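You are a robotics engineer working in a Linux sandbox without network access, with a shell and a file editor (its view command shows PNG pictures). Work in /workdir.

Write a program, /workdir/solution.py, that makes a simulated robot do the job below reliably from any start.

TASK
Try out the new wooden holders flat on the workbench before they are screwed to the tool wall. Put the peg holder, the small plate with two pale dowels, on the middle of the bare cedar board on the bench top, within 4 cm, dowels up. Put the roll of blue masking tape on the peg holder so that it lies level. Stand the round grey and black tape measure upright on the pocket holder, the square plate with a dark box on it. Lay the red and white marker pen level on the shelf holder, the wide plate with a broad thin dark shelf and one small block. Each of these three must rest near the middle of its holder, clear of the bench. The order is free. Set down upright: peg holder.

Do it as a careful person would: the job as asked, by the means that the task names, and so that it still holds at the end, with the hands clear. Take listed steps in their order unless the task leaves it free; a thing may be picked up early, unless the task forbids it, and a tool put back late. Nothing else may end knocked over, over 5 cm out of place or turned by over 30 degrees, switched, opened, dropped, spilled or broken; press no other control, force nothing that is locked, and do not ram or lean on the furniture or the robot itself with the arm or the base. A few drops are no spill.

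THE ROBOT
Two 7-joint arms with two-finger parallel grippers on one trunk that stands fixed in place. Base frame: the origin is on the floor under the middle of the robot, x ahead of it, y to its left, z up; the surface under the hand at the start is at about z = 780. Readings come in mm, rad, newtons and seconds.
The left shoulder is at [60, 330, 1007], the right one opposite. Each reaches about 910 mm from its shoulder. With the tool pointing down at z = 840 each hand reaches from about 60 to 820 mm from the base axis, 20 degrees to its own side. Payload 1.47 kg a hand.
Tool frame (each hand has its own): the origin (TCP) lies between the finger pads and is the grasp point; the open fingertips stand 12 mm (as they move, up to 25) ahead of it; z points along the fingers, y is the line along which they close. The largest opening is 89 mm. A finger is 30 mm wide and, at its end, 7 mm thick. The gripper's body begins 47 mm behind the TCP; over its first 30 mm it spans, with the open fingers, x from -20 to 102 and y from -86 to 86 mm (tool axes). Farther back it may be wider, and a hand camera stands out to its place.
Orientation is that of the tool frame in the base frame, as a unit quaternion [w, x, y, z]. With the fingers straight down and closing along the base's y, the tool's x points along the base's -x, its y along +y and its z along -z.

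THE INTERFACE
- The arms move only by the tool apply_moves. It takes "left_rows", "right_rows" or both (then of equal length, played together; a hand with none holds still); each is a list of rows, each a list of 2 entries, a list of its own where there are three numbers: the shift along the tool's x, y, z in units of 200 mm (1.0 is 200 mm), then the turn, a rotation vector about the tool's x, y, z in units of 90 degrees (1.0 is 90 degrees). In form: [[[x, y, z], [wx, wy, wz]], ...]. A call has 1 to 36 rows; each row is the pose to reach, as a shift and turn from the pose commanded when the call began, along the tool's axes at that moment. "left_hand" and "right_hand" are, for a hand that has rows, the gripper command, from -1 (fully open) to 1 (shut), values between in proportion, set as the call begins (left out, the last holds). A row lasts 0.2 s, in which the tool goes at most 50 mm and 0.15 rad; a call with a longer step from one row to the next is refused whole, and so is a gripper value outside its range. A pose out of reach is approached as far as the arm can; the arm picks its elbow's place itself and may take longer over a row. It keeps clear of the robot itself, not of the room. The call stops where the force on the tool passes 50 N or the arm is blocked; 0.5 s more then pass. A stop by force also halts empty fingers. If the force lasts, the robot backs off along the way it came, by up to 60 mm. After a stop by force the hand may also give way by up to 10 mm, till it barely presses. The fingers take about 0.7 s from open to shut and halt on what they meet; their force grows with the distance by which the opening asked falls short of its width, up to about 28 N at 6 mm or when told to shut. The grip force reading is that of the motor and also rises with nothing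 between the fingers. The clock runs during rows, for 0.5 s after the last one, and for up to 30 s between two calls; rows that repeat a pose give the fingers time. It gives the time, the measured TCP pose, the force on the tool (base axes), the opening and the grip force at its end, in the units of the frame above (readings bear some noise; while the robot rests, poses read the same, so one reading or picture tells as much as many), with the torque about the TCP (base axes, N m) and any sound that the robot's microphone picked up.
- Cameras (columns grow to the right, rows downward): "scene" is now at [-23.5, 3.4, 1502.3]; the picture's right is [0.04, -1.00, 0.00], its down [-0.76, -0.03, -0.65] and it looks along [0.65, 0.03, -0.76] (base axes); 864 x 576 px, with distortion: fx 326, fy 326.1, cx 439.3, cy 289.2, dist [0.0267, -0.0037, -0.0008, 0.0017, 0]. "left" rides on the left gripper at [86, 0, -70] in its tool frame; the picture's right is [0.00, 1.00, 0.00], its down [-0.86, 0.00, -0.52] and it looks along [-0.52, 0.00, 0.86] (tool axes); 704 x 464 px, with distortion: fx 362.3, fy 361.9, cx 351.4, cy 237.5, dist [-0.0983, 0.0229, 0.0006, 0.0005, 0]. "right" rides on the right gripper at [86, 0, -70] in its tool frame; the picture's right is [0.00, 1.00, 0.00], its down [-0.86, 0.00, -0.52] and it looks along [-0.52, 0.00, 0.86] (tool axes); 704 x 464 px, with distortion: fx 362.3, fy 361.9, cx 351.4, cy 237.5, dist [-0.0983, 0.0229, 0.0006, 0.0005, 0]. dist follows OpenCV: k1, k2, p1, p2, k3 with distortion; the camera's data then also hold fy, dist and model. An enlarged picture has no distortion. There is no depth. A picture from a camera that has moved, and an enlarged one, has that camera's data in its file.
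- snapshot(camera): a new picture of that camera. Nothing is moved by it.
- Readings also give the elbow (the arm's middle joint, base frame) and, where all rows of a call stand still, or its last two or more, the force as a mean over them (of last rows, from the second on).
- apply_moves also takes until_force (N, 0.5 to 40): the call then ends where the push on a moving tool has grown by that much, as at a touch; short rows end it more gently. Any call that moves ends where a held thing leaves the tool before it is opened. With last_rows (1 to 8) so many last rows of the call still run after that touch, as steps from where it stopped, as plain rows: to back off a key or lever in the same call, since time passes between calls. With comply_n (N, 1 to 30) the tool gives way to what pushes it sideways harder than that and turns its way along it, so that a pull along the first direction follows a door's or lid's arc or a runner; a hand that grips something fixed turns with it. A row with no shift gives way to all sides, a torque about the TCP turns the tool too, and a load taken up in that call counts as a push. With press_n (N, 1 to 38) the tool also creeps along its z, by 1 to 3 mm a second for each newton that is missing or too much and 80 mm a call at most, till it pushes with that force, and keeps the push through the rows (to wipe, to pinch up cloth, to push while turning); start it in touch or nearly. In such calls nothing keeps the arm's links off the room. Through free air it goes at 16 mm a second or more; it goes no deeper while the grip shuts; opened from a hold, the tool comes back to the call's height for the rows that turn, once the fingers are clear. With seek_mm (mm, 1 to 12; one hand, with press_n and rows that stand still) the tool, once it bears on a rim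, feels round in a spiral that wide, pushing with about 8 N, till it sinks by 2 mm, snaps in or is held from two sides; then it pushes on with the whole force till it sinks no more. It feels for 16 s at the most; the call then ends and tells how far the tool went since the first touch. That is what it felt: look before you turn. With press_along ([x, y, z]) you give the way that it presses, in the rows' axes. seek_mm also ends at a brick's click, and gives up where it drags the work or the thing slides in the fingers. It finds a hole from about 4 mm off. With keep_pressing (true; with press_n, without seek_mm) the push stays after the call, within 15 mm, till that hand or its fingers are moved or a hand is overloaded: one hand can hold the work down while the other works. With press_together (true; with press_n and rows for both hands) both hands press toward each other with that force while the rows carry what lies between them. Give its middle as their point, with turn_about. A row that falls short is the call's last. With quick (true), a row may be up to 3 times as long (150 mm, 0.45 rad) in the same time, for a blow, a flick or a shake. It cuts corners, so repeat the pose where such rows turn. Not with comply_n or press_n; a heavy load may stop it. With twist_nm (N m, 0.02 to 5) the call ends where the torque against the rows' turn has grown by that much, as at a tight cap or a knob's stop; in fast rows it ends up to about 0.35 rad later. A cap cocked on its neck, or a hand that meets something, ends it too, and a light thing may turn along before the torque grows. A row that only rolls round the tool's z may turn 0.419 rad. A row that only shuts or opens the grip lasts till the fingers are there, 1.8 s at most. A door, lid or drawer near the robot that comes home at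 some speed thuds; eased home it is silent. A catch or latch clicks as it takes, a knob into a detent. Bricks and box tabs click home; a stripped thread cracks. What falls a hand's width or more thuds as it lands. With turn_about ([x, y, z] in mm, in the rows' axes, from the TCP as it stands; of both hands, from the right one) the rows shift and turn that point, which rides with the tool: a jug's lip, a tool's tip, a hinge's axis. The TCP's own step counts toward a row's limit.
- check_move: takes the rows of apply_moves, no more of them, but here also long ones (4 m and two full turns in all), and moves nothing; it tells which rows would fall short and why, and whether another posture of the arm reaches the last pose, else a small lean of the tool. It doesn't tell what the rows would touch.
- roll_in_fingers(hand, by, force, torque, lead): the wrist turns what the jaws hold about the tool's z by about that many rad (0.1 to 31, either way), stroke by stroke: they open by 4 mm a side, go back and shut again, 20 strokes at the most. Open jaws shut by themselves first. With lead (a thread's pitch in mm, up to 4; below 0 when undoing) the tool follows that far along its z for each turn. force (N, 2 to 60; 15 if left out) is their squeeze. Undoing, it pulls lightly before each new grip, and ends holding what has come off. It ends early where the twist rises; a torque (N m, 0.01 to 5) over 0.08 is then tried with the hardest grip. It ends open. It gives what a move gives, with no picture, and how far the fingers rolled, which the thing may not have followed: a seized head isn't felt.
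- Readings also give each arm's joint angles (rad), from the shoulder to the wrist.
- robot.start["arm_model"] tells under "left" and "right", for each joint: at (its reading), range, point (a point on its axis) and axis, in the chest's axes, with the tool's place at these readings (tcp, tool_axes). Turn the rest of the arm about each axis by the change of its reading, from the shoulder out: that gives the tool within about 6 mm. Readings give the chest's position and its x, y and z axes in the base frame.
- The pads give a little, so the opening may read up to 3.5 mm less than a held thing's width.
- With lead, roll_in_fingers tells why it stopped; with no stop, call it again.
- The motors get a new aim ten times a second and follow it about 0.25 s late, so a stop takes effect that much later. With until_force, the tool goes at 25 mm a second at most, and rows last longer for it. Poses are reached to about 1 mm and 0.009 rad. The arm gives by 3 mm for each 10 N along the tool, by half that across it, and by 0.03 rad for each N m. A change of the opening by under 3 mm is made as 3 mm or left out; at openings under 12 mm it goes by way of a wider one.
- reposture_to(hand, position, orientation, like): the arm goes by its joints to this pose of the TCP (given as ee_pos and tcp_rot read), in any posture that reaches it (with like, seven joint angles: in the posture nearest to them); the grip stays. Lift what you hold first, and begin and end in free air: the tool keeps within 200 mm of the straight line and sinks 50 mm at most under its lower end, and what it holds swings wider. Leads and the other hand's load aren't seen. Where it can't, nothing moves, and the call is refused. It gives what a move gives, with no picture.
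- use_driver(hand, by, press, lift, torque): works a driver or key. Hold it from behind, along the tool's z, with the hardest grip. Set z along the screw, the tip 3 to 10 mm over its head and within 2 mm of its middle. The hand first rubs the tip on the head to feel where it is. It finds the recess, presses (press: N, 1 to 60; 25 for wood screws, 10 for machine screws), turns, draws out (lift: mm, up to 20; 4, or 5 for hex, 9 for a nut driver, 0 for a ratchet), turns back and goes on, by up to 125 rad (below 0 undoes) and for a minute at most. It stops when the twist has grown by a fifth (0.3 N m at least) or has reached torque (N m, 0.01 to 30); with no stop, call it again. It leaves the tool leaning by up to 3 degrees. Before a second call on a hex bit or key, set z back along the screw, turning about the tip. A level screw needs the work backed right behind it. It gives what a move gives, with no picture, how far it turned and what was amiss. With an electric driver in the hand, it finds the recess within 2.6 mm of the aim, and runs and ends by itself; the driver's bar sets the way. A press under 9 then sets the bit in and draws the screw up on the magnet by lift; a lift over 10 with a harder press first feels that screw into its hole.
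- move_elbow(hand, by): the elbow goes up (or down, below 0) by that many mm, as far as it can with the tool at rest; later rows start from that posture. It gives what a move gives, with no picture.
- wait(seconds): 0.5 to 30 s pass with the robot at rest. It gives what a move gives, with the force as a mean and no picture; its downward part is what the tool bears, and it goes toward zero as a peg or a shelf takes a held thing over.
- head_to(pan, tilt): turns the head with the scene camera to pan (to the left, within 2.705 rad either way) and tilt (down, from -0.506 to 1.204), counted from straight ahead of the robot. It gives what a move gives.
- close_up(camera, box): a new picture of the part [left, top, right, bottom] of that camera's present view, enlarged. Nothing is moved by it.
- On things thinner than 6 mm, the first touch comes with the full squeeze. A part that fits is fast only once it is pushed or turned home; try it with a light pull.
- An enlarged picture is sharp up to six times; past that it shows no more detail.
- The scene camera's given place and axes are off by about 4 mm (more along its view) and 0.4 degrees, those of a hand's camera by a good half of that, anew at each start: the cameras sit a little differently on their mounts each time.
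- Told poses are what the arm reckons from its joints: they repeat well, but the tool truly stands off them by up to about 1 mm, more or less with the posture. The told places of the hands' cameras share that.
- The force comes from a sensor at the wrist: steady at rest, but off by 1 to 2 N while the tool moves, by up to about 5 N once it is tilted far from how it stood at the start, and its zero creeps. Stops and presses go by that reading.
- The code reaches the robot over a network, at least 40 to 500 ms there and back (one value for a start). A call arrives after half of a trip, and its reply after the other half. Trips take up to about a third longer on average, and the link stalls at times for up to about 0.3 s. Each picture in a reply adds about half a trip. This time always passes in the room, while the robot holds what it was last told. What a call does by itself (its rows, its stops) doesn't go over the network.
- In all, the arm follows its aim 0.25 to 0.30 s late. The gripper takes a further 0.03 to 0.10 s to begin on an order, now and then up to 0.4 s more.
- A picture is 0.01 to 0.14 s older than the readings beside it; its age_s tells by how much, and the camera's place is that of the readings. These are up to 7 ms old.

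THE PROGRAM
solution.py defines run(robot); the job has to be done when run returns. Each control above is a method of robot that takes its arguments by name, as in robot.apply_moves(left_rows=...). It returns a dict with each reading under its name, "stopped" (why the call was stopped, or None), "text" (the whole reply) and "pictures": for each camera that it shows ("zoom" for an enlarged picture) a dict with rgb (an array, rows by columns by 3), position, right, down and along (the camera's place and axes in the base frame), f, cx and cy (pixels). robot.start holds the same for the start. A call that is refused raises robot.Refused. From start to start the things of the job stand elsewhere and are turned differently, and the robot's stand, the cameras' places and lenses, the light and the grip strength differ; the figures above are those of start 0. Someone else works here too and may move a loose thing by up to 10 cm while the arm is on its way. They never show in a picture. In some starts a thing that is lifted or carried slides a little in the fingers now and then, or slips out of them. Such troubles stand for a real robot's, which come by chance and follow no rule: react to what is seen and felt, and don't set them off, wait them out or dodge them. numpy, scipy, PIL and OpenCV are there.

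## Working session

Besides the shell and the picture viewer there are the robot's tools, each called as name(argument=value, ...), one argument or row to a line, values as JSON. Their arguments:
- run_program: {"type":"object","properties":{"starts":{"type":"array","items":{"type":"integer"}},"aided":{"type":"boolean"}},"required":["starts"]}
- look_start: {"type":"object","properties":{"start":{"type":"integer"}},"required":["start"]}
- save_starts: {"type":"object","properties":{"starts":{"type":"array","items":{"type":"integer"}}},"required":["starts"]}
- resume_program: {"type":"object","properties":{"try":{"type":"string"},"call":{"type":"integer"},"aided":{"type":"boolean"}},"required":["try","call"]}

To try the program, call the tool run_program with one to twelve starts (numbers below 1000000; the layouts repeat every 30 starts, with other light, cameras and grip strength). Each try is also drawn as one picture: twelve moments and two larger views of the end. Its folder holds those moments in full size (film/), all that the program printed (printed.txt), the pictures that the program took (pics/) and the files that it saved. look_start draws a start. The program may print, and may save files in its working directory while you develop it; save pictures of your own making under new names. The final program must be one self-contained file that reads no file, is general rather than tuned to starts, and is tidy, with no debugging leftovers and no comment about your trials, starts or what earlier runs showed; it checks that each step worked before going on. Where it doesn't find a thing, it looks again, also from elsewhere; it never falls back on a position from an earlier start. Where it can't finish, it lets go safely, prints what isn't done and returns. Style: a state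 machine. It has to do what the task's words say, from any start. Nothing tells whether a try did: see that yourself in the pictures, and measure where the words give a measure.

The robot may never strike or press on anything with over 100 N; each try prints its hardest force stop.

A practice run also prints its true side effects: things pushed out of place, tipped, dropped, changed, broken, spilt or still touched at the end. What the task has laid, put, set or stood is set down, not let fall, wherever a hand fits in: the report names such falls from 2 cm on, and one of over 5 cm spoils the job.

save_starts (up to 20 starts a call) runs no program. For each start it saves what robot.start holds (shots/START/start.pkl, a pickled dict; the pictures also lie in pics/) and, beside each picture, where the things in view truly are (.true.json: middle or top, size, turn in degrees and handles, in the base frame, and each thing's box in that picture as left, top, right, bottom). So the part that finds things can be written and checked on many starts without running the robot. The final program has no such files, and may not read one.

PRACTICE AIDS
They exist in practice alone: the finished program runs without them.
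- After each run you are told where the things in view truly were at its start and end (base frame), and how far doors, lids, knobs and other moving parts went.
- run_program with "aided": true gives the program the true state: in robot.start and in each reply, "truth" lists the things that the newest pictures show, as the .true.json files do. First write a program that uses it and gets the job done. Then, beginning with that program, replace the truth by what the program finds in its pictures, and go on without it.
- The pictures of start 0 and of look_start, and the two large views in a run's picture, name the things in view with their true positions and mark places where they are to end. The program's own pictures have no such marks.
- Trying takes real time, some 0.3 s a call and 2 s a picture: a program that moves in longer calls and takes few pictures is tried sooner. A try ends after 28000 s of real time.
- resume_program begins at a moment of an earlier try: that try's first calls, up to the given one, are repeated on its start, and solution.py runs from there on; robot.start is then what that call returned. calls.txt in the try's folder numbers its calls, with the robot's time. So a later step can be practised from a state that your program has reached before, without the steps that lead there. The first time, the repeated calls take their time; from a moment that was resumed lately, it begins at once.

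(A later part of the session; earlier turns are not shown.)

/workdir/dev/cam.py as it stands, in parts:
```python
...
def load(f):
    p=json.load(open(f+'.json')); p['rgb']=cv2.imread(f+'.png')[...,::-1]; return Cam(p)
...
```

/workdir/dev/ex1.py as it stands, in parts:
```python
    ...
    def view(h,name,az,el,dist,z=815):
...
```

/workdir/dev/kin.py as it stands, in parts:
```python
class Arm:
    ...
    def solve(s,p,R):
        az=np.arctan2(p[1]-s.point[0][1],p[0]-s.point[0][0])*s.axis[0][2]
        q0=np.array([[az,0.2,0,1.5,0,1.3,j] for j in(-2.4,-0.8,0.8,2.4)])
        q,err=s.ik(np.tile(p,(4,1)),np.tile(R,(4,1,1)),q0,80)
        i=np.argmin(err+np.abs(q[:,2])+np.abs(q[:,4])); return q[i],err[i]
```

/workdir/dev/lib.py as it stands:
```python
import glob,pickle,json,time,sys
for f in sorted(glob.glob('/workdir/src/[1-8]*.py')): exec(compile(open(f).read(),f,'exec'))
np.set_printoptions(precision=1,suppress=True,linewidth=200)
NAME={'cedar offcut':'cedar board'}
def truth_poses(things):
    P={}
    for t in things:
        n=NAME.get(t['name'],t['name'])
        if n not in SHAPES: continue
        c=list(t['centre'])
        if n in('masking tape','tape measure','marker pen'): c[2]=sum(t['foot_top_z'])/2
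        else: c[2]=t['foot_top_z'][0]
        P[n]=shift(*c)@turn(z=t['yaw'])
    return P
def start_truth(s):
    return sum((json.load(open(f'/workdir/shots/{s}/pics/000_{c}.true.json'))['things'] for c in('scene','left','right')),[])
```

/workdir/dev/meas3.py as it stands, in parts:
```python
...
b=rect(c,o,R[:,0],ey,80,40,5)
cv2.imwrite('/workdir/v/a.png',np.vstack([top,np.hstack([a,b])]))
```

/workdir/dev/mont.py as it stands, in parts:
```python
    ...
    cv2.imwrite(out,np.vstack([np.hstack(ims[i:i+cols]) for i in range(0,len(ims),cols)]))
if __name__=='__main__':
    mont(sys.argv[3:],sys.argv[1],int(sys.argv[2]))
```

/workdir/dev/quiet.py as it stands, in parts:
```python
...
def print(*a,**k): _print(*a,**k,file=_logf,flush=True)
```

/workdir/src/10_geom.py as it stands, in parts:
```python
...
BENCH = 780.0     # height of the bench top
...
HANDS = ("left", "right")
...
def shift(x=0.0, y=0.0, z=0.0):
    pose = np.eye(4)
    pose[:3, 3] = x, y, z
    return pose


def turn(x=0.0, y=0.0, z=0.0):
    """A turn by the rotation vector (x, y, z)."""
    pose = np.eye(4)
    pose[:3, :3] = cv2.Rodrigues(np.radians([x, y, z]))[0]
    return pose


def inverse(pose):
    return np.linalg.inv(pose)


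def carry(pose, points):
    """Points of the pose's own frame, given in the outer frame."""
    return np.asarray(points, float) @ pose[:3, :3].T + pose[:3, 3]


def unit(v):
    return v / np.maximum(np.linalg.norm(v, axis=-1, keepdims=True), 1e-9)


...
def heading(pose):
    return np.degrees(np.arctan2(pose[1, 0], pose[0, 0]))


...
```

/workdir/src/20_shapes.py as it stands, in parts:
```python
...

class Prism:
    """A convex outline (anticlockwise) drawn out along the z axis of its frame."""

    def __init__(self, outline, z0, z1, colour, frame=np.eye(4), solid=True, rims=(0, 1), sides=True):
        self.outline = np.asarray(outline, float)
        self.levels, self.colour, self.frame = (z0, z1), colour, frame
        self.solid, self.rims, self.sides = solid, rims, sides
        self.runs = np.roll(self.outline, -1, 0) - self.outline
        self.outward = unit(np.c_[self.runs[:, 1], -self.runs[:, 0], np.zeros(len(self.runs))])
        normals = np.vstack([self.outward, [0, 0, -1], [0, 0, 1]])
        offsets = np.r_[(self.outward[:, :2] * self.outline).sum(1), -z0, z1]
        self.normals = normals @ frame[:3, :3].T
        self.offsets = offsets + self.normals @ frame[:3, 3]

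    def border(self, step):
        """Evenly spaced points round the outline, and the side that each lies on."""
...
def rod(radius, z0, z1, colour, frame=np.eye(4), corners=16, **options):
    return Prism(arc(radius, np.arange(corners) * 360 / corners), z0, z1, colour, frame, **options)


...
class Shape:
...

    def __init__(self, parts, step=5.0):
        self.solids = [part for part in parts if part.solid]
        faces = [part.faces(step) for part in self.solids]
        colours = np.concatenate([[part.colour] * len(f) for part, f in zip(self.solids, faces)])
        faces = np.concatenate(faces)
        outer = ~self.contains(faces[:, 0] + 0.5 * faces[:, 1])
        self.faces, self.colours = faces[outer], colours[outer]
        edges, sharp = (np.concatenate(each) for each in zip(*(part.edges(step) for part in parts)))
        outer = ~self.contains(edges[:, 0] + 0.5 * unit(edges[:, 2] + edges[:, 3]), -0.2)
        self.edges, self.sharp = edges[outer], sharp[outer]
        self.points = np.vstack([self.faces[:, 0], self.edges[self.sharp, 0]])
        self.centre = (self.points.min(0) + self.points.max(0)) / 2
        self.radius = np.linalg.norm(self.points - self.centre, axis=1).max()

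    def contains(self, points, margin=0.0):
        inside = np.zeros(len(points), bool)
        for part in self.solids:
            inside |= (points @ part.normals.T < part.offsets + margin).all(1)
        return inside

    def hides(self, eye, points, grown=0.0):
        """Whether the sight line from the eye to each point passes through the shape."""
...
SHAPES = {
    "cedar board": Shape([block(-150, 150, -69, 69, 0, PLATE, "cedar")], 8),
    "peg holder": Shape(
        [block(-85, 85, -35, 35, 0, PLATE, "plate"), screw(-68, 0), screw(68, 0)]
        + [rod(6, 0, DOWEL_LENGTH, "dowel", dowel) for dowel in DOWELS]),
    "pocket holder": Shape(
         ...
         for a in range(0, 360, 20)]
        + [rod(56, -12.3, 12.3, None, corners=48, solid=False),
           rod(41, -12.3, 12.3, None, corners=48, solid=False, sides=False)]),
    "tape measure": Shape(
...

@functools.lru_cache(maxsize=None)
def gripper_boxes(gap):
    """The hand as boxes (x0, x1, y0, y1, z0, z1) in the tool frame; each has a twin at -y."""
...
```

```bash
cd /workdir; cat > dev/data.py <<'E'
exec(open('/workdir/dev/lib.py').read())
import os
from scipy.spatial.transform import Rotation as Rot
def tool_of(r,h):
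    w,x,y,z=r[h+'_tcp_rot']; T=shift(*r[h+'_ee_pos']); T[:3,:3]=Rot.from_quat([x,y,z,w]).as_matrix(); return T
def records(run):
    log=pickle.load(open(run+'/log.pkl','rb'))
    files=[f for f in sorted(glob.glob(run+'/pics/*.png'),key=lambda f:int(os.path.basename(f).split('_')[0])) if not os.path.basename(f).startswith('000')]
    out=[];known={};read=dict(log[0][3]);k=0
    for i,(name,tag,a,rep) in enumerate(log):
        read.update(rep)
        for t in rep.get('truth',[]): known[NAME.get(t['name'],t['name'])]=t
        if name in('snapshot','close_up'):
            (cam,p),=rep['pictures'].items(); f=files[k];k+=1
            assert cam in f,(f,cam)
            h=a['camera'] if a['camera'] in HANDS else None
            out.append(dict(file=f,cam=cam,pic=p,tag=tag,call=i,hand=h,tool=h and tool_of(read,h),gap=h and read[h+'_finger_gap'],force=h and read[h+'_finger_force'],
                 truth={n:t for n,t in known.items() if n in SHAPES},seen=[NAME.get(t['name'],t['name']) for t in rep.get('truth',[])],poses=truth_poses(known.values())))
    return out
def picture(r):
    return dict(r['pic'],rgb=cv2.imread(r['file'])[...,::-1].copy())
RUNS=sorted(glob.glob('/workdir/runs/00[467]_*'))
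E
cat > src/50_view.py <<'E'


# ---------------------------------------------------------------------------
# Pictures
# ---------------------------------------------------------------------------

class View:
    """One picture, without its distortion and in colours relative to the bench top's."""

    def __init__(self, picture, known, own=()):
        """known: poses of the things found so far; own: corner points of convex bodies that ride with the camera."""
        self.eye = np.array(picture["position"], float)
        self.axes = Rotation.from_matrix([picture["right"], picture["down"], picture["along"]]).as_matrix()
        self.focal = np.array([picture["f"], picture.get("fy", picture["f"])])
        self.middle = np.array([picture["cx"], picture["cy"]])
        rgb = np.asarray(picture["rgb"], np.float32)
        self.size = np.array(rgb.shape[1::-1])
        lens = np.vstack([np.c_[np.diag(self.focal), self.middle], [0, 0, 1]])
        columns, rows = cv2.initUndistortRectifyMap(
            lens, np.array(picture.get("dist", [0.0] * 5)), None, lens, tuple(self.size.tolist()), cv2.CV_32FC1)
        rgb = cv2.remap(rgb, columns, rows, cv2.INTER_LINEAR, borderMode=cv2.BORDER_REPLICATE)
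        self.open = ~self.covered(own, 6) & (np.minimum(columns, rows) > 1)
        self.open &= (columns < self.size[0] - 2) & (rows < self.size[1] - 2)
        self.tones = np.log(cv2.GaussianBlur(rgb, (0, 0), 0.8) + 10) @ TONE_AXES.T.astype(np.float32)
        self.tones -= self.bench_tone(known)
        self.maps = {}

    def project(self, points):
        local = (points - self.eye) @ self.axes.T
        return local[..., :2] / np.maximum(local[..., 2:], 5) * self.focal + self.middle

    def cast(self, pixels, z):
        """Where the pixels' sight lines come down to the height z."""
        rays = np.c_[(pixels - self.middle) / self.focal, np.ones(len(pixels))] @ self.axes
        return self.eye + rays * (z - self.eye[2]) / np.minimum(rays[:, 2:], -0.02)

    def read(self, image, pixels):
        """The image's values at the nearest pixels; beyond its frame, those of the border."""
        column, row = np.moveaxis(np.clip(np.rint(pixels), 0, self.size - 1).astype(int), -1, 0)
        return image[row, column]

    def covered(self, bodies, margin):
        mask = np.zeros(self.size[::-1], np.uint8)
        for corners in bodies:
            cv2.fillConvexPoly(mask, cv2.convexHull(np.rint(self.project(corners)).astype(np.int32)), 1)
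        mask[[0, -1]] = mask[:, [0, -1]] = 0
        return cv2.dilate(mask, np.ones((2 * margin + 1,) * 2, np.uint8)) > 0

    def bench_tone(self, known):
        pixels = np.mgrid[3:self.size[0]:6, 3:self.size[1]:6].reshape(2, -1).T
        x, y, _ = self.cast(pixels, BENCH).T
        things = self.covered([body for name, pose in known.items() for body in SHAPES[name].bodies(pose)], 4)
        tones = self.read(self.tones, pixels)
        bare = self.read(self.open & ~things, pixels) & (x > 240) & (x < 980) & (np.abs(y) < 700)
        woody = (np.abs(tones[:, 1:] - BENCH_TINT) < 0.2).all(1) & (tones[:, 0] > 3.8)
        for chosen in (bare & woody, woody, bare | True):
            if chosen.sum() > 100:
                return np.median(tones[chosen], 0)
E
python3 - <<'E'
p='/workdir/src/20_shapes.py'; s=open(p).read()
s=s.replace('''        self.offsets = offsets + self.normals @ frame[:3, 3]
''','''        self.offsets = offsets + self.normals @ frame[:3, 3]
        self.corners = carry(frame, [(*xy, z) for xy in self.outline for z in self.levels])
''')
s=s.replace('''    def contains(self, points, margin=0.0):''','''    def bodies(self, pose):
        return [carry(pose, part.corners) for part in self.solids]

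    def contains(self, points, margin=0.0):''')
s=s.replace('''@functools.lru_cache(maxsize=None)
def gripper_points(gap):''','''def finger_bodies(tool, gap):
    """Corner points of those boxes of the hand that its camera can see."""
    return [carry(tool, list(itertools.product(box[0:2], side * box[2:4], box[4:6])))
            for box in gripper_boxes(gap)[:7] for side in (-1, 1)]


@functools.lru_cache(maxsize=None)
def gripper_points(gap):''')
open(p,'w').write(s)
p='/workdir/src/50_view.py'; s=open(p).read()
s=s.replace('''class View:''','''# A tone is (brightness, red over green, green over blue), all as logarithms.
TONE_AXES = np.array([[1 / 3, 1 / 3, 1 / 3], [1, -1, 0], [0, 1, -1]])
BENCH_TINT = np.array([0.22, 0.28])


class View:''')
open(p,'w').write(s)
E
cat > dev/colstat.py <<'E'
exec(open('/workdir/dev/data.py').read())
from collections import defaultdict
S=defaultdict(list); BT=[]
for run in RUNS:
    for r in records(run)[::2]:
        if r['cam']=='scene': continue
        own=finger_bodies(r['tool'],r['gap']) if r['hand'] else ()
        v=View(picture(r),r['poses'],own); kind='hand' if r['hand'] else 'zoom'
        raw=np.log(picture(r)['rgb'][200,300]+10.)
        t0=v.tones.copy(); v.tones=np.log(picture(r)['rgb']+10.)@TONE_AXES.T; BT.append((kind=='hand',*v.bench_tone(r['poses']))); v.tones=t0
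        P=r['poses']
        for n in r['seen']:
            if n not in P or (r['truth'][n]['tilt']>1 and n!='marker pen'): continue
            sh=SHAPES[n]; eye=carry(inverse(P[n]),v.eye)
            F=sh.faces; ok=(unit(eye-F[:,0])*F[:,1]).sum(1)>.3
            ok&=~sh.hides(eye,F[:,0]+.3*F[:,1])
            W=carry(P[n],F[:,0]+.3*F[:,1])
            for m in P:
                if m!=n: ok&=~SHAPES[m].hides(carry(inverse(P[m]),v.eye),carry(inverse(P[m]),W))
            px=v.project(W); ok&=v.read(v.open,px)
            for c in set(sh.colours):
                k=ok&(sh.colours==c)
                if c is None or k.sum()<12: continue
                T=v.read(v.tones,px[k]); S[kind,str(c)].append(T[np.random.randint(len(T),size=60)])
        px=np.random.rand(400,2)*v.size; X=v.cast(px,BENCH)
        th=v.covered([b for n,p in P.items() for b in SHAPES[n].bodies(p)],4)
        k=v.read(v.open&~th,px)&(X[:,0]>350)&(X[:,0]<800)&(X[:,1]>-150)&(X[:,1]<400)
        if k.sum()>30: S[kind,'bench'].append(v.read(v.tones,px[k])[:60])
pickle.dump(dict(S),open('/workdir/v/colstat.pkl','wb'))
np.set_printoptions(precision=2)
BT=np.array(BT)
for k in(0,1): print('bench tone',k,np.percentile(BT[BT[:,0]==k,1:],[0,5,50,95,100],axis=0).T.tolist() and np.percentile(BT[BT[:,0]==k,1:],[0,5,50,95,100],axis=0).T.round(2).tolist())
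for k in sorted(S,key=lambda k:k[::-1]):
    T=np.vstack(S[k]); q=np.percentile(T,[10,50,90],axis=0); M=np.array([np.median(t,0) for t in S[k]])
    print(k,len(S[k]),'l',q[:,0],'rg',q[:,1],'gb',q[:,2],'between',M.std(0))
E
time python3 dev/colstat.py
```

```text
bench tone 0 [[4.7, 4.7, 4.87, 4.96, 4.98], [0.15, 0.15, 0.19, 0.24, 0.24], [0.26, 0.26, 0.28, 0.3, 0.3]]
bench tone 1 [[4.57, 4.74, 4.96, 5.19, 5.34], [0.1, 0.14, 0.18, 0.25, 0.31], [0.16, 0.22, 0.26, 0.29, 0.32]]
('hand', 'bench') 320 l [-0.31 -0.    0.14] rg [-0.03  0.    0.05] gb [-0.05  0.    0.06] between [0.06 0.02 0.01]
('zoom', 'bench') 21 l [-0.16  0.02  0.14] rg [-0.03 -0.    0.04] gb [-0.06 -0.01  0.03] between [0.03 0.01 0.01]
('hand', 'black') 318 l [-1.29 -0.24  0.16] rg [-0.1  -0.01  0.23] gb [-0.19 -0.02  0.16] between [0.54 0.12 0.14]
('zoom', 'black') 22 l [-1.08 -0.82 -0.23] rg [-0.15 -0.1  -0.  ] gb [-0.26 -0.21 -0.05] between [0.05 0.01 0.01]
('hand', 'blue') 337 l [-0.99 -0.41  0.1 ] rg [-0.49 -0.04  0.16] gb [-0.74 -0.07  0.15] between [0.32 0.22 0.33]
('zoom', 'blue') 22 l [-0.69 -0.55 -0.22] rg [-0.6  -0.45 -0.  ] gb [-0.82 -0.73 -0.03] between [0.04 0.08 0.07]
('hand', 'cedar') 348 l [-0.47 -0.16  0.11] rg [-0.01  0.17  0.27] gb [-0.02  0.15  0.26] between [0.19 0.1  0.1 ]
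('zoom', 'cedar') 22 l [-0.41 -0.2  -0.  ] rg [0.06 0.22 0.28] gb [0.05 0.19 0.25] between [0.04 0.02 0.02]
('hand', 'dark wood') 674 l [-0.98 -0.19  0.14] rg [-0.04  0.03  0.28] gb [-0.08  0.01  0.18] between [0.43 0.14 0.12]
('zoom', 'dark wood') 44 l [-1.05 -0.77 -0.58] rg [0.19 0.25 0.3 ] gb [-0.04  0.01  0.08] between [0.1  0.02 0.02]
('hand', 'dowel') 307 l [-0.73 -0.13  0.2 ] rg [-0.05  0.04  0.23] gb [-0.07  0.06  0.21] between [0.31 0.12 0.16]
('zoom', 'dowel') 22 l [-0.52 -0.11  0.21] rg [-0.01  0.06  0.23] gb [-0.02  0.09  0.2 ] between [0.17 0.06 0.05]
('hand', 'grey') 246 l [-0.91 -0.12  0.18] rg [-0.11 -0.    0.24] gb [-0.19 -0.01  0.18] between [0.43 0.13 0.14]
('zoom', 'grey') 22 l [-0.86 -0.32  0.01] rg [-0.17 -0.13 -0.05] gb [-0.3  -0.25 -0.16] between [0.2  0.03 0.04]
('hand', 'plate') 670 l [-0.66 -0.2   0.13] rg [-0.04  0.1   0.26] gb [-0.06  0.06  0.22] between [0.27 0.14 0.15]
('zoom', 'plate') 44 l [-0.66 -0.35 -0.16] rg [0.15 0.23 0.26] gb [0.08 0.17 0.21] between [0.09 0.01 0.02]
('hand', 'red') 297 l [-0.97 -0.37  0.15] rg [-0.03  0.16  0.8 ] gb [-0.21 -0.04  0.11] between [0.39 0.32 0.13]
('zoom', 'red') 21 l [-1.11 -0.58 -0.17] rg [0.03 0.53 0.87] gb [-0.21 -0.06  0.07] between [0.24 0.22 0.06]
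('hand', 'red plate') 344 l [-0.92 -0.27  0.12] rg [-0.03  0.04  0.3 ] gb [-0.06  0.03  0.19] between [0.37 0.15 0.13]
('zoom', 'red plate') 22 l [-1.06 -0.7  -0.39] rg [0.15 0.29 0.33] gb [0.03 0.13 0.19] between [0.07 0.01 0.01]
('hand', 'white') 272 l [-0.67  0.03  0.4 ] rg [-0.16 -0.04  0.21] gb [-0.25 -0.11  0.07] between [0.35 0.14 0.15]
('zoom', 'white') 18 l [-0.85 -0.07  0.44] rg [-0.15 -0.05  0.35] gb [-0.26 -0.17  0.  ] between [0.3  0.14 0.04]
real	0m53.654s
user	0m50.740s
sys	0m2.269s
```

```bash
cd /workdir; cat > dev/ov.py <<'E'
exec(open('/workdir/dev/data.py').read())
def tone_image(v):
    return np.clip(np.exp((v.tones+[4.9,.2,.27])@np.linalg.inv(TONE_AXES).T)-10,0,255).astype(np.uint8)[...,::-1].copy()
def draw(v,im,name,pose,col):
    sh=SHAPES[name]; eye=carry(inverse(pose),v.eye); E=sh.edges
    a=((eye-E[:,0])*E[:,2]).sum(1)>0; b=((eye-E[:,0])*E[:,3]).sum(1)>0
    k=((a^b)|(a&b&sh.sharp))&~sh.hides(eye,E[:,0]+.4*unit(E[:,2]+E[:,3]),-.2)
    for u in v.project(carry(pose,E[k,0])): cv2.circle(im,(int(u[0]*8),int(u[1]*8)),6,col,-1,cv2.LINE_AA,3)
def sheet(ims,out,cols=3,w=600):
    ims=[cv2.resize(i,(w,w*2//3),interpolation=cv2.INTER_AREA) for i in ims]
    while len(ims)%cols: ims.append(ims[0]*0)
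    cv2.imwrite(out,np.vstack([np.hstack(ims[i:i+cols]) for i in range(0,len(ims),cols)]))
if __name__=='__main__' and sys.argv[0].endswith('ov.py'):
    R=records(sys.argv[1]); ims=[]
    for i in map(int,sys.argv[2:]):
        r=R[i]; v=View(picture(r),r['poses'],finger_bodies(r['tool'],r['gap']) if r['hand'] else ())
        im=tone_image(v); im[~v.open]=im[~v.open]//2+np.uint8([60,0,0])
        for n,p in r['poses'].items(): draw(v,im,n,p,(0,255,0))
        cv2.putText(im,os.path.basename(r['file']),(5,20),0,.7,(0,255,255),2); ims.append(im)
    sheet(ims,'/workdir/v/a.png')
E
python3 dev/ov.py runs/006_start2 1 3 6 12 21 24
```

```text
(no output)
```

View /workdir/v/a.png

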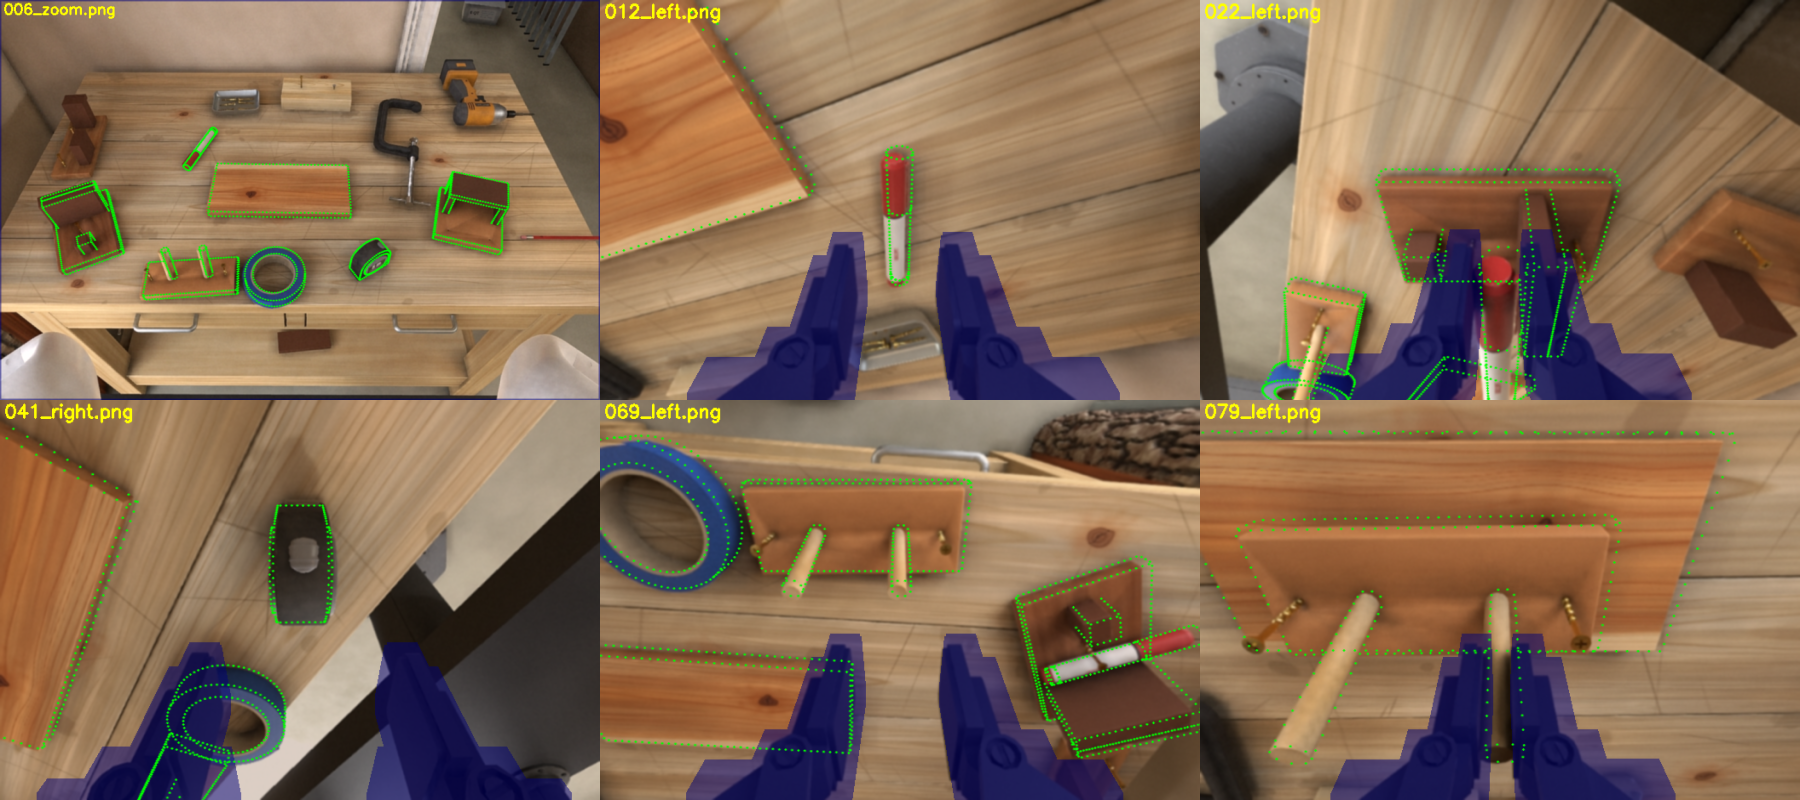

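```bash
cd /workdir; python3 - <<'E'
p='/workdir/src/50_view.py'; s=open(p).read()
a=s.index('        self.middle = np'); b=s.index('        self.tones = np.log')
s=s[:a]+'''        middle = np.array([picture["cx"], picture["cy"]])
        rgb = np.asarray(picture["rgb"], np.float32)
        self.middle, self.size = middle + self.MARGIN, np.array(rgb.shape[1::-1]) + 2 * self.MARGIN
        lens, ideal = (np.vstack([np.c_[np.diag(self.focal), at], [0, 0, 1]]) for at in (middle, self.middle))
        columns, rows = cv2.initUndistortRectifyMap(
            lens, np.array(picture.get("dist", [0.0] * 5)), None, ideal, tuple(self.size.tolist()), cv2.CV_32FC1)
        self.open = (np.minimum(columns, rows) > 1) & (columns < rgb.shape[1] - 2) & (rows < rgb.shape[0] - 2)
        self.open &= ~self.covered(own, 5)
        self.open[[0, -1]] = self.open[:, [0, -1]] = False
        rgb = cv2.remap(rgb, columns, rows, cv2.INTER_LINEAR, borderMode=cv2.BORDER_REPLICATE)
'''+s[b:]
s=s.replace('''bench top's."""
''','''bench top's."""
    MARGIN = 24
''').replace("        mask[[0, -1]] = mask[:, [0, -1]] = 0\n","")
open(p,'w').write(s)
s=open('/workdir/dev/colstat.py').read()
s=s.replace("        raw=np.log(picture(r)['rgb'][200,300]+10.)\n","")
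s=s[:s.index("        t0=v.tones")]+s[s.index("        P=r['poses']"):]
s=s[:s.index("BT=np.array")]+s[s.index("for k in sorted(S"):]
s=s.replace("[10,50,90]","[15,30,50,70,85]")
open('/workdir/dev/colstat.py','w').write(s)
E
time python3 dev/colstat.py
```

```text
('hand', 'bench') 317 l [-0.2  -0.07  0.    0.06  0.12] rg [-0.03 -0.01  0.    0.02  0.04] gb [-0.04 -0.02  0.    0.02  0.04] between [0.06 0.02 0.01]
('zoom', 'bench') 17 l [-0.11 -0.03  0.03  0.08  0.13] rg [-0.03 -0.02 -0.    0.01  0.03] gb [-0.05 -0.03 -0.01  0.    0.02] between [0.03 0.01 0.01]
('hand', 'black') 101 l [-1.4  -1.26 -1.07 -0.84 -0.58] rg [-0.11 -0.09 -0.06 -0.03  0.01] gb [-0.2  -0.18 -0.14 -0.09 -0.04] between [0.23 0.04 0.05]
('zoom', 'black') 22 l [-1.04 -0.93 -0.83 -0.73 -0.43] rg [-0.14 -0.12 -0.1  -0.09 -0.03] gb [-0.25 -0.23 -0.21 -0.18 -0.1 ] between [0.06 0.01 0.02]
('hand', 'blue') 225 l [-0.97 -0.71 -0.56 -0.41 -0.25] rg [-0.5  -0.43 -0.35 -0.13 -0.  ] gb [-0.75 -0.7  -0.63 -0.33 -0.01] between [0.18 0.09 0.11]
('zoom', 'blue') 22 l [-0.66 -0.61 -0.56 -0.45 -0.28] rg [-0.58 -0.52 -0.43 -0.09 -0.02] gb [-0.81 -0.78 -0.72 -0.28 -0.06] between [0.03 0.08 0.06]
('hand', 'cedar') 249 l [-0.41 -0.29 -0.19 -0.11 -0.  ] rg [0.09 0.17 0.21 0.24 0.27] gb [0.09 0.16 0.2  0.23 0.25] between [0.14 0.04 0.04]
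('zoom', 'cedar') 22 l [-0.35 -0.26 -0.19 -0.13 -0.04] rg [0.1  0.17 0.22 0.25 0.27] gb [0.07 0.14 0.19 0.21 0.24] between [0.04 0.02 0.02]
('hand', 'dark wood') 198 l [-1.18 -1.01 -0.84 -0.7  -0.53] rg [0.17 0.22 0.25 0.28 0.3 ] gb [-0.06 -0.02  0.02  0.05  0.09] between [0.24 0.05 0.06]
('zoom', 'dark wood') 44 l [-0.97 -0.87 -0.78 -0.68 -0.62] rg [0.21 0.23 0.25 0.27 0.29] gb [-0.03 -0.01  0.01  0.04  0.06] between [0.09 0.02 0.02]
('hand', 'dowel') 149 l [-0.61 -0.42 -0.19  0.01  0.15] rg [0.   0.03 0.07 0.12 0.18] gb [0.02 0.06 0.1  0.15 0.2 ] between [0.25 0.05 0.05]
('zoom', 'dowel') 22 l [-0.41 -0.27 -0.12  0.04  0.16] rg [0.   0.03 0.07 0.13 0.2 ] gb [0.   0.05 0.1  0.15 0.19] between [0.15 0.05 0.05]
('hand', 'grey') 30 l [-0.94 -0.74 -0.56 -0.34 -0.18] rg [-0.14 -0.12 -0.09 -0.06 -0.02] gb [-0.26 -0.23 -0.19 -0.14 -0.08] between [0.24 0.04 0.07]
('zoom', 'grey') 22 l [-0.82 -0.71 -0.37 -0.12 -0.03] rg [-0.16 -0.15 -0.13 -0.11 -0.07] gb [-0.29 -0.28 -0.25 -0.21 -0.18] between [0.21 0.03 0.04]
('hand', 'plate') 313 l [-0.63 -0.45 -0.33 -0.23 -0.12] rg [0.14 0.2  0.22 0.24 0.26] gb [0.05 0.13 0.17 0.19 0.22] between [0.19 0.06 0.08]
('zoom', 'plate') 44 l [-0.62 -0.44 -0.35 -0.28 -0.2 ] rg [0.18 0.21 0.23 0.24 0.25] gb [0.1  0.14 0.17 0.19 0.2 ] between [0.1  0.02 0.03]
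('hand', 'red') 148 l [-0.99 -0.75 -0.58 -0.38 -0.14] rg [0.09 0.37 0.61 0.75 0.82] gb [-0.21 -0.16 -0.12 -0.07 -0.02] between [0.27 0.16 0.06]
('zoom', 'red') 21 l [-1.03 -0.86 -0.57 -0.38 -0.23] rg [0.06 0.3  0.53 0.76 0.85] gb [-0.18 -0.13 -0.06 -0.01  0.04] between [0.25 0.23 0.06]
('hand', 'red plate') 135 l [-1.02 -0.85 -0.68 -0.54 -0.4 ] rg [0.19 0.24 0.27 0.3  0.32] gb [0.01 0.07 0.12 0.16 0.19] between [0.16 0.04 0.06]
('zoom', 'red plate') 22 l [-1.   -0.85 -0.71 -0.56 -0.45] rg [0.22 0.26 0.29 0.3  0.32] gb [0.06 0.1  0.13 0.15 0.18] between [0.09 0.01 0.02]
('hand', 'white') 151 l [-0.31 -0.06  0.15  0.3   0.41] rg [-0.15 -0.13 -0.1  -0.05  0.01] gb [-0.25 -0.23 -0.19 -0.14 -0.09] between [0.22 0.04 0.04]
('zoom', 'white') 18 l [-0.66 -0.32 -0.07  0.3   0.42] rg [-0.15 -0.12 -0.05  0.03  0.27] gb [-0.26 -0.24 -0.17 -0.12 -0.04] between [0.33 0.16 0.05]
real	0m40.633s
user	0m39.255s
sys	0m1.021s
```

```bash
cd /workdir; python3 - <<'E'
p='/workdir/src/20_shapes.py'; s=open(p).read()
a=s.index('    def __init__(self, parts, step=5.0):'); b=s.index('    def bodies(self')
s=s[:a]+'''    def __init__(self, parts, step=5.0, bore=0.0):
        self.solids = [part for part in parts if part.solid]
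        faces = [part.faces(step) for part in self.solids]
        colours = np.repeat([COLOURS.index(part.colour) for part in self.solids], [len(each) for each in faces])
        faces = np.concatenate(faces)
        colours[np.linalg.norm(faces[:, 0, :2], axis=1) < bore] = COLOURS.index(None)
        outer = ~self.contains(faces[:, 0] + 0.5 * faces[:, 1])
        self.faces, self.face_colours = faces[outer], colours[outer]
        edges, sharp = zip(*(part.edges(step) for part in parts))
        colours = np.repeat([COLOURS.index(part.colour) for part in parts], [len(each) for each in edges])
        edges, sharp = np.concatenate(edges), np.concatenate(sharp)
        outer = ~self.contains(edges[:, 0] + 0.5 * unit(edges[:, 2] + edges[:, 3]), -0.2)
        self.edges, self.sharp, self.edge_colours = edges[outer], sharp[outer], colours[outer]
        self.points = np.vstack([self.faces[:, 0], self.edges[self.sharp, 0]])
        self.centre = (self.points.min(0) + self.points.max(0)) / 2
        self.radius = np.linalg.norm(self.points - self.centre, axis=1).max()

    def shown_faces(self, eye, most):
        """Indices of face points that show from the eye, spread evenly over the picture."""
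        facing = np.maximum((unit(eye - self.faces[:, 0]) * self.faces[:, 1]).sum(1) - 0.1, 0)
        facing[self.face_colours == COLOURS.index(None)] = 0
        facing /= np.sqrt(np.bincount(self.face_colours, facing) + 1)[self.face_colours]
        total = np.cumsum(facing)
        chosen = np.searchsorted(total, total[-1] * np.sort(np.arange(1, most + 1) * GOLDEN % 1))
        return chosen[~self.hides(eye, self.faces[chosen, 0] + 0.4 * self.faces[chosen, 1])]

    def shown_edges(self, eye, most):
        """Indices of edge points that show from the eye."""
        facing = ((eye - self.edges[:, :1]) * self.edges[:, 2:]).sum(2) > 0
        chosen = np.flatnonzero((facing[:, 0] != facing[:, 1]) | (facing.all(1) & self.sharp))
        chosen = chosen[::len(chosen) // most + 1]
        place, _, one, other = self.edges[chosen].transpose(1, 0, 2)
        return chosen[~self.hides(eye, place + 0.5 * unit(one + other), -0.3)]

    def surroundings(self, eye, most, gap):
        """Points just outside the outline as the eye sees it, and the colour next to each."""
        chosen = self.shown_edges(eye, most)
        place, along, one, other = self.edges[chosen].transpose(1, 0, 2)
        across = unit(np.cross(along, place - eye))
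        outside = place + gap * across * np.sign((across * (one + other)).sum(1, keepdims=True))
        free = ~self.hides(eye, 2 * outside - eye, gap / 2)
        return outside[free], self.edge_colours[chosen[free]]

'''+s[b:]
s=s.replace('''class Prism:''','''# Mean and spread of each colour's tone (brightness, red over green, green over blue; as logarithms,
# less those of the bench top).
TONES = {
    "bench": ((-0.1, 0.0, 0.0), (0.35, 0.05, 0.06)),
    "cedar": ((-0.15, 0.22, 0.2), (0.25, 0.07, 0.07)),
    "plate": ((-0.35, 0.23, 0.17), (0.28, 0.05, 0.06)),
    "red plate": ((-0.68, 0.285, 0.125), (0.3, 0.05, 0.06)),
    "dark wood": ((-0.82, 0.255, 0.015), (0.35, 0.06, 0.055)),
    "dowel": ((0.0, 0.05, 0.08), (0.35, 0.06, 0.07)),
    "blue": ((-0.65, -0.48, -0.72), (0.5, 0.16, 0.2)),
    "black": ((-1.1, -0.09, -0.17), (0.45, 0.08, 0.1)),
    "grey": ((-0.5, -0.12, -0.23), (0.45, 0.06, 0.08)),
    "white": ((0.15, -0.13, -0.23), (0.3, 0.06, 0.08)),
    "red": ((-0.6, 0.7, -0.13), (0.5, 0.17, 0.12)),
}
COLOURS = [*TONES, None]
GOLDEN = (5 ** 0.5 - 1) / 2


class Prism:''')
s=s.replace('''[rod(56, -12.3, 12.3, None, corners=48, solid=False),
           rod(41, -12.3, 12.3, None, corners=48, solid=False, sides=False)]),''','''[rod(56, -12.3, 12.3, "blue", corners=48, solid=False),
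           rod(41, -12.3, 12.3, "blue", corners=48, solid=False, sides=False)], bore=42),''')
open(p,'w').write(s)
p='/workdir/src/50_view.py'; s=open(p).read()
s=s.replace('''# A tone is (brightness, red over green, green over blue), all as logarithms.
''','')
s=s.replace('''        self.maps = {}
''','''        distances = [(((self.tones - np.float32(mean)) / np.float32(spread)) ** 2).sum(2)
                     for mean, spread in TONES.values()]
        self.likeness = np.dstack([1 / (1 + (each / 4.5) ** 3) for each in distances] + [np.zeros_like(distances[0])])
''')
s+='''
    def colour_scores(self, shape, pose, offsets):
        """For the pose shifted by each offset: how well the colours within and round its outline agree."""
        eye = carry(inverse(pose), self.eye)
        faces = shape.shown_faces(eye, 150)
        scores = np.zeros(len(offsets))
        for points, colours, weight, neutral in ((shape.faces[faces, 0], shape.face_colours[faces], 1.0, 0.35),
                                                 (*shape.surroundings(eye, 130, 7), -0.6, 0.2)):
            pixels = self.project(carry(pose, points) + offsets[:, None])
            column, row = np.moveaxis(np.clip(np.rint(pixels), 0, self.size - 1).astype(int), -1, 0)
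            votes = (self.likeness[row, column, colours] - neutral) * self.open[row, column]
            scores += weight * votes.sum(1) / max(len(points), 1)
        return scores

    def unhidden(self, points, others):
        shown = self.read(self.open, self.project(points))
        for name, pose in others.items():
            shape, back = SHAPES[name], inverse(pose)
            eye, local = carry(back, self.eye), carry(back, points)
            passing = np.linalg.norm(np.cross(unit(local - eye), shape.centre - eye), axis=1) < shape.radius
            if passing.any():
                shown[passing] &= ~shape.hides(eye, local[passing] + 3 * unit(eye - local[passing]))
        return shown

    def edge_lines(self, shape, pose, others, reach):
        """Lines across the shape's visible edges: their points, their directions in the picture, how much each
        step along them looks like such an edge, and the share of the edges that is in view."""
        chosen = shape.shown_edges(carry(inverse(pose), self.eye), 400)
        points = carry(pose, shape.edges[chosen, 0])
        along = self.project(points + shape.edges[chosen, 1] @ pose[:3, :3].T) - self.project(points)
        shown = self.unhidden(points, others)
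        points, along, colours = points[shown], unit(along[shown]), shape.edge_colours[chosen[shown]]
        across = along[:, ::-1] * [1, -1]
        if not len(points):
            return points, across, np.zeros((0, 2 * reach + 1)), 0.0
        pixels = self.project(points)[:, None] + np.arange(-reach - 4, reach + 5)[:, None] * across[:, None]
        tones = sum(cv2.remap(self.tones, np.float32(pixels + side * along[:, None]), None, cv2.INTER_LINEAR)
                    for side in (-2, 0, 2)) / 3
        step = np.linalg.norm((tones[:, 5:-3] - tones[:, 3:-5]) * [1, 2, 1.5], axis=2)
        peak = cv2.dilate(step, np.ones((1, 7)))
        like = np.take_along_axis(self.read(self.likeness, pixels), colours[:, None, None], 2)[..., 0]
        like = np.maximum.reduce([like[:, :-8], like[:, 2:-6], like[:, 6:-2], like[:, 8:]])
        strength = peak / (peak + 0.07) * (step / (peak + 1e-6)) ** 4 * (0.2 + 0.8 * like)
        return points, across, strength * self.read(self.open, pixels)[:, 4:-4], shown.mean()

    def fit(self, name, pose, others, freedom, axes=np.eye(3)):
        """Moves the pose till its edges lie on those in the picture. freedom: how far it may be expected to
        shift along and turn about the axes."""
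        shape = SHAPES[name]
        frame = shift(*carry(pose, shape.centre))
        frame[:3, :3] = axes
        own = inverse(frame) @ pose
        scale = self.focal[0] / np.linalg.norm(frame[:3, 3] - self.eye)
        change = np.zeros(6)

        def moved(by):
            return frame @ shift(*by[:3]) @ turn(*by[3:]) @ own

        for reach in (round(4 + 7 * scale), round(3 + 3 * scale), 4):
            pose = moved(change)
            points, across, strength, _ = self.edge_lines(shape, pose, others, reach)
            if len(points) < 12:
                break
            local, pixels = carry(inverse(pose), points), self.project(points)
            rates = np.array([((self.project(carry(moved(change + nudge), local)) - pixels) * across).sum(1) / 0.2
                              for nudge in 0.2 * np.eye(6)]).T
            change += settle_edges(strength, rates, change, np.maximum(freedom, 1e-3))
        return self.judge(name, moved(change), others)

    def judge(self, name, pose, others):
        shape = SHAPES[name]
        _, _, strength, in_view = self.edge_lines(shape, pose, others, 3)
        faces = shape.shown_faces(carry(inverse(pose), self.eye), 300)
        points = carry(pose, shape.faces[faces, 0])
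        shown = self.unhidden(points, others)
        if len(strength) < 12 or shown.sum() < 12:
            return Sighting(pose)
        like = self.read(self.likeness, self.project(points))[np.arange(len(faces)), shape.face_colours[faces]]
        return Sighting(pose, like[shown].mean(), strength[:, 2:5].max(1).mean(), in_view)


def settle_edges(strength, rates, so_far, freedom):
    """The change of pose that brings the lines' middles onto strong edges, looking ever more narrowly."""
    reach = strength.shape[1] // 2
    places = np.arange(-reach, reach + 1)
    change = np.zeros(6)
    for width in np.repeat(np.geomspace(reach / 2, 1.2, 5), 3):
        pull = strength ** 2 * np.exp(-0.5 * ((places - (rates @ change)[:, None]) / width) ** 2)
        mass = pull.sum(1) + 1e-6
        weights = mass / (mass + 0.3) * (40 / len(mass)) / width ** 2
        change = np.linalg.solve(rates.T * weights @ rates + np.diag(freedom ** -2),
                                 rates.T @ (weights * (pull @ places) / mass) - so_far / freedom ** 2)
    return change


@dataclass
class Sighting:
    pose: np.ndarray
    colour: float = 0.0     # share of the thing's visible faces that has its colours
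    edges: float = 0.0      # how well the picture's edges bear out its outline
    in_view: float = 0.0    # share of its outline that nothing hides

    @property
    def score(self):
        return self.colour * self.edges * min(1.0, self.in_view / 0.5) ** 0.5
'''
open(p,'w').write(s)
E
cat > dev/tfit.py <<'E'
exec(open('/workdir/dev/ov.py').read())
from collections import defaultdict
S=defaultdict(list); t0=time.time(); tv=0;nv=0;nf=0
for run in RUNS[::2]:
    for r in records(run)[1::2]:
        if r['cam']=='scene': continue
        t=time.time(); v=View(picture(r),r['poses'],finger_bodies(r['tool'],r['gap']) if r['hand'] else ()); tv+=time.time()-t;nv+=1
        P=r['poses']
        for n in set(r['seen']):
            if n not in P or r['truth'][n]['tilt']>1: continue
            others={m:p for m,p in P.items() if m!=n}
            if v.judge(n,P[n],others).in_view<.4: continue
            g=v.fit(n,P[n],others,np.array([15,15,0,0,0,8.])); nf+=1
            d=inverse(P[n])@g.pose
            S[n,'hand' if r['hand'] else 'zoom'].append((np.linalg.norm(d[:2,3]),abs(heading(d)),g.colour,g.edges,g.score))
print(tv/nv,(time.time()-t0-tv)/nf)
np.set_printoptions(precision=2)
for k in sorted(S):
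    A=np.array(S[k]); print(k,len(A),'d',np.percentile(A[:,0],[50,90,100]),'yaw',np.percentile(A[:,1],[50,90,100]),'col',np.percentile(A[:,2],[0,10,50]),'edge',np.percentile(A[:,3],[0,10,50]))
E
time python3 dev/tfit.py
```

```text
0.1888464914785849 0.02081463091259252
('cedar board', 'hand') 74 d [ 3.74  7.03 14.85] yaw [0.21 0.84 1.37] col [0.55 0.63 0.8 ] edge [0.24 0.34 0.48]
('cedar board', 'zoom') 47 d [ 4.46 12.22 14.63] yaw [0.45 0.64 3.43] col [0.68 0.76 0.84] edge [0.43 0.57 0.6 ]
('marker pen', 'hand') 56 d [3.52 5.93 7.54] yaw [0.42 1.57 8.14] col [0.54 0.65 0.8 ] edge [0.26 0.37 0.62]
('marker pen', 'zoom') 30 d [ 6.84  9.5  13.79] yaw [0.68 1.33 1.86] col [0.65 0.71 0.89] edge [0.47 0.67 0.76]
('masking tape', 'hand') 71 d [ 3.34  5.45 10.31] yaw [ 1.19  3.3  10.58] col [0.79 0.85 0.94] edge [0.25 0.38 0.7 ]
('masking tape', 'zoom') 47 d [4.31 8.79 9.7 ] yaw [0.26 0.91 1.43] col [0.9  0.94 0.97] edge [0.78 0.8  0.85]
('peg holder', 'hand') 67 d [ 3.46  5.49 12.53] yaw [0.42 0.97 1.87] col [0.28 0.59 0.85] edge [0.37 0.42 0.53]
('peg holder', 'zoom') 47 d [ 5.4   8.14 11.23] yaw [0.15 0.88 1.72] col [0.59 0.71 0.9 ] edge [0.63 0.63 0.66]
('pocket holder', 'hand') 37 d [3.18 5.04 7.1 ] yaw [0.28 0.82 1.39] col [0.38 0.61 0.87] edge [0.41 0.46 0.57]
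('pocket holder', 'zoom') 47 d [5.58 9.08 9.18] yaw [0.37 0.77 1.07] col [0.83 0.88 0.92] edge [0.54 0.56 0.62]
('shelf holder', 'hand') 36 d [3.96 6.73 7.86] yaw [0.3  0.84 1.26] col [0.35 0.46 0.76] edge [0.37 0.42 0.5 ]
('shelf holder', 'zoom') 47 d [8.05 9.31 9.51] yaw [0.41 0.76 0.81] col [0.79 0.8  0.89] edge [0.56 0.56 0.66]
('tape measure', 'hand') 36 d [2.54 4.99 8.06] yaw [0.8  2.8  7.57] col [0.52 0.79 0.91] edge [0.33 0.41 0.54]
('tape measure', 'zoom') 47 d [4.11 9.07 9.36] yaw [1.14 1.86 2.81] col [0.79 0.86 0.89] edge [0.63 0.66 0.68]
real	0m56.961s
user	0m55.070s
sys	0m1.314s
```

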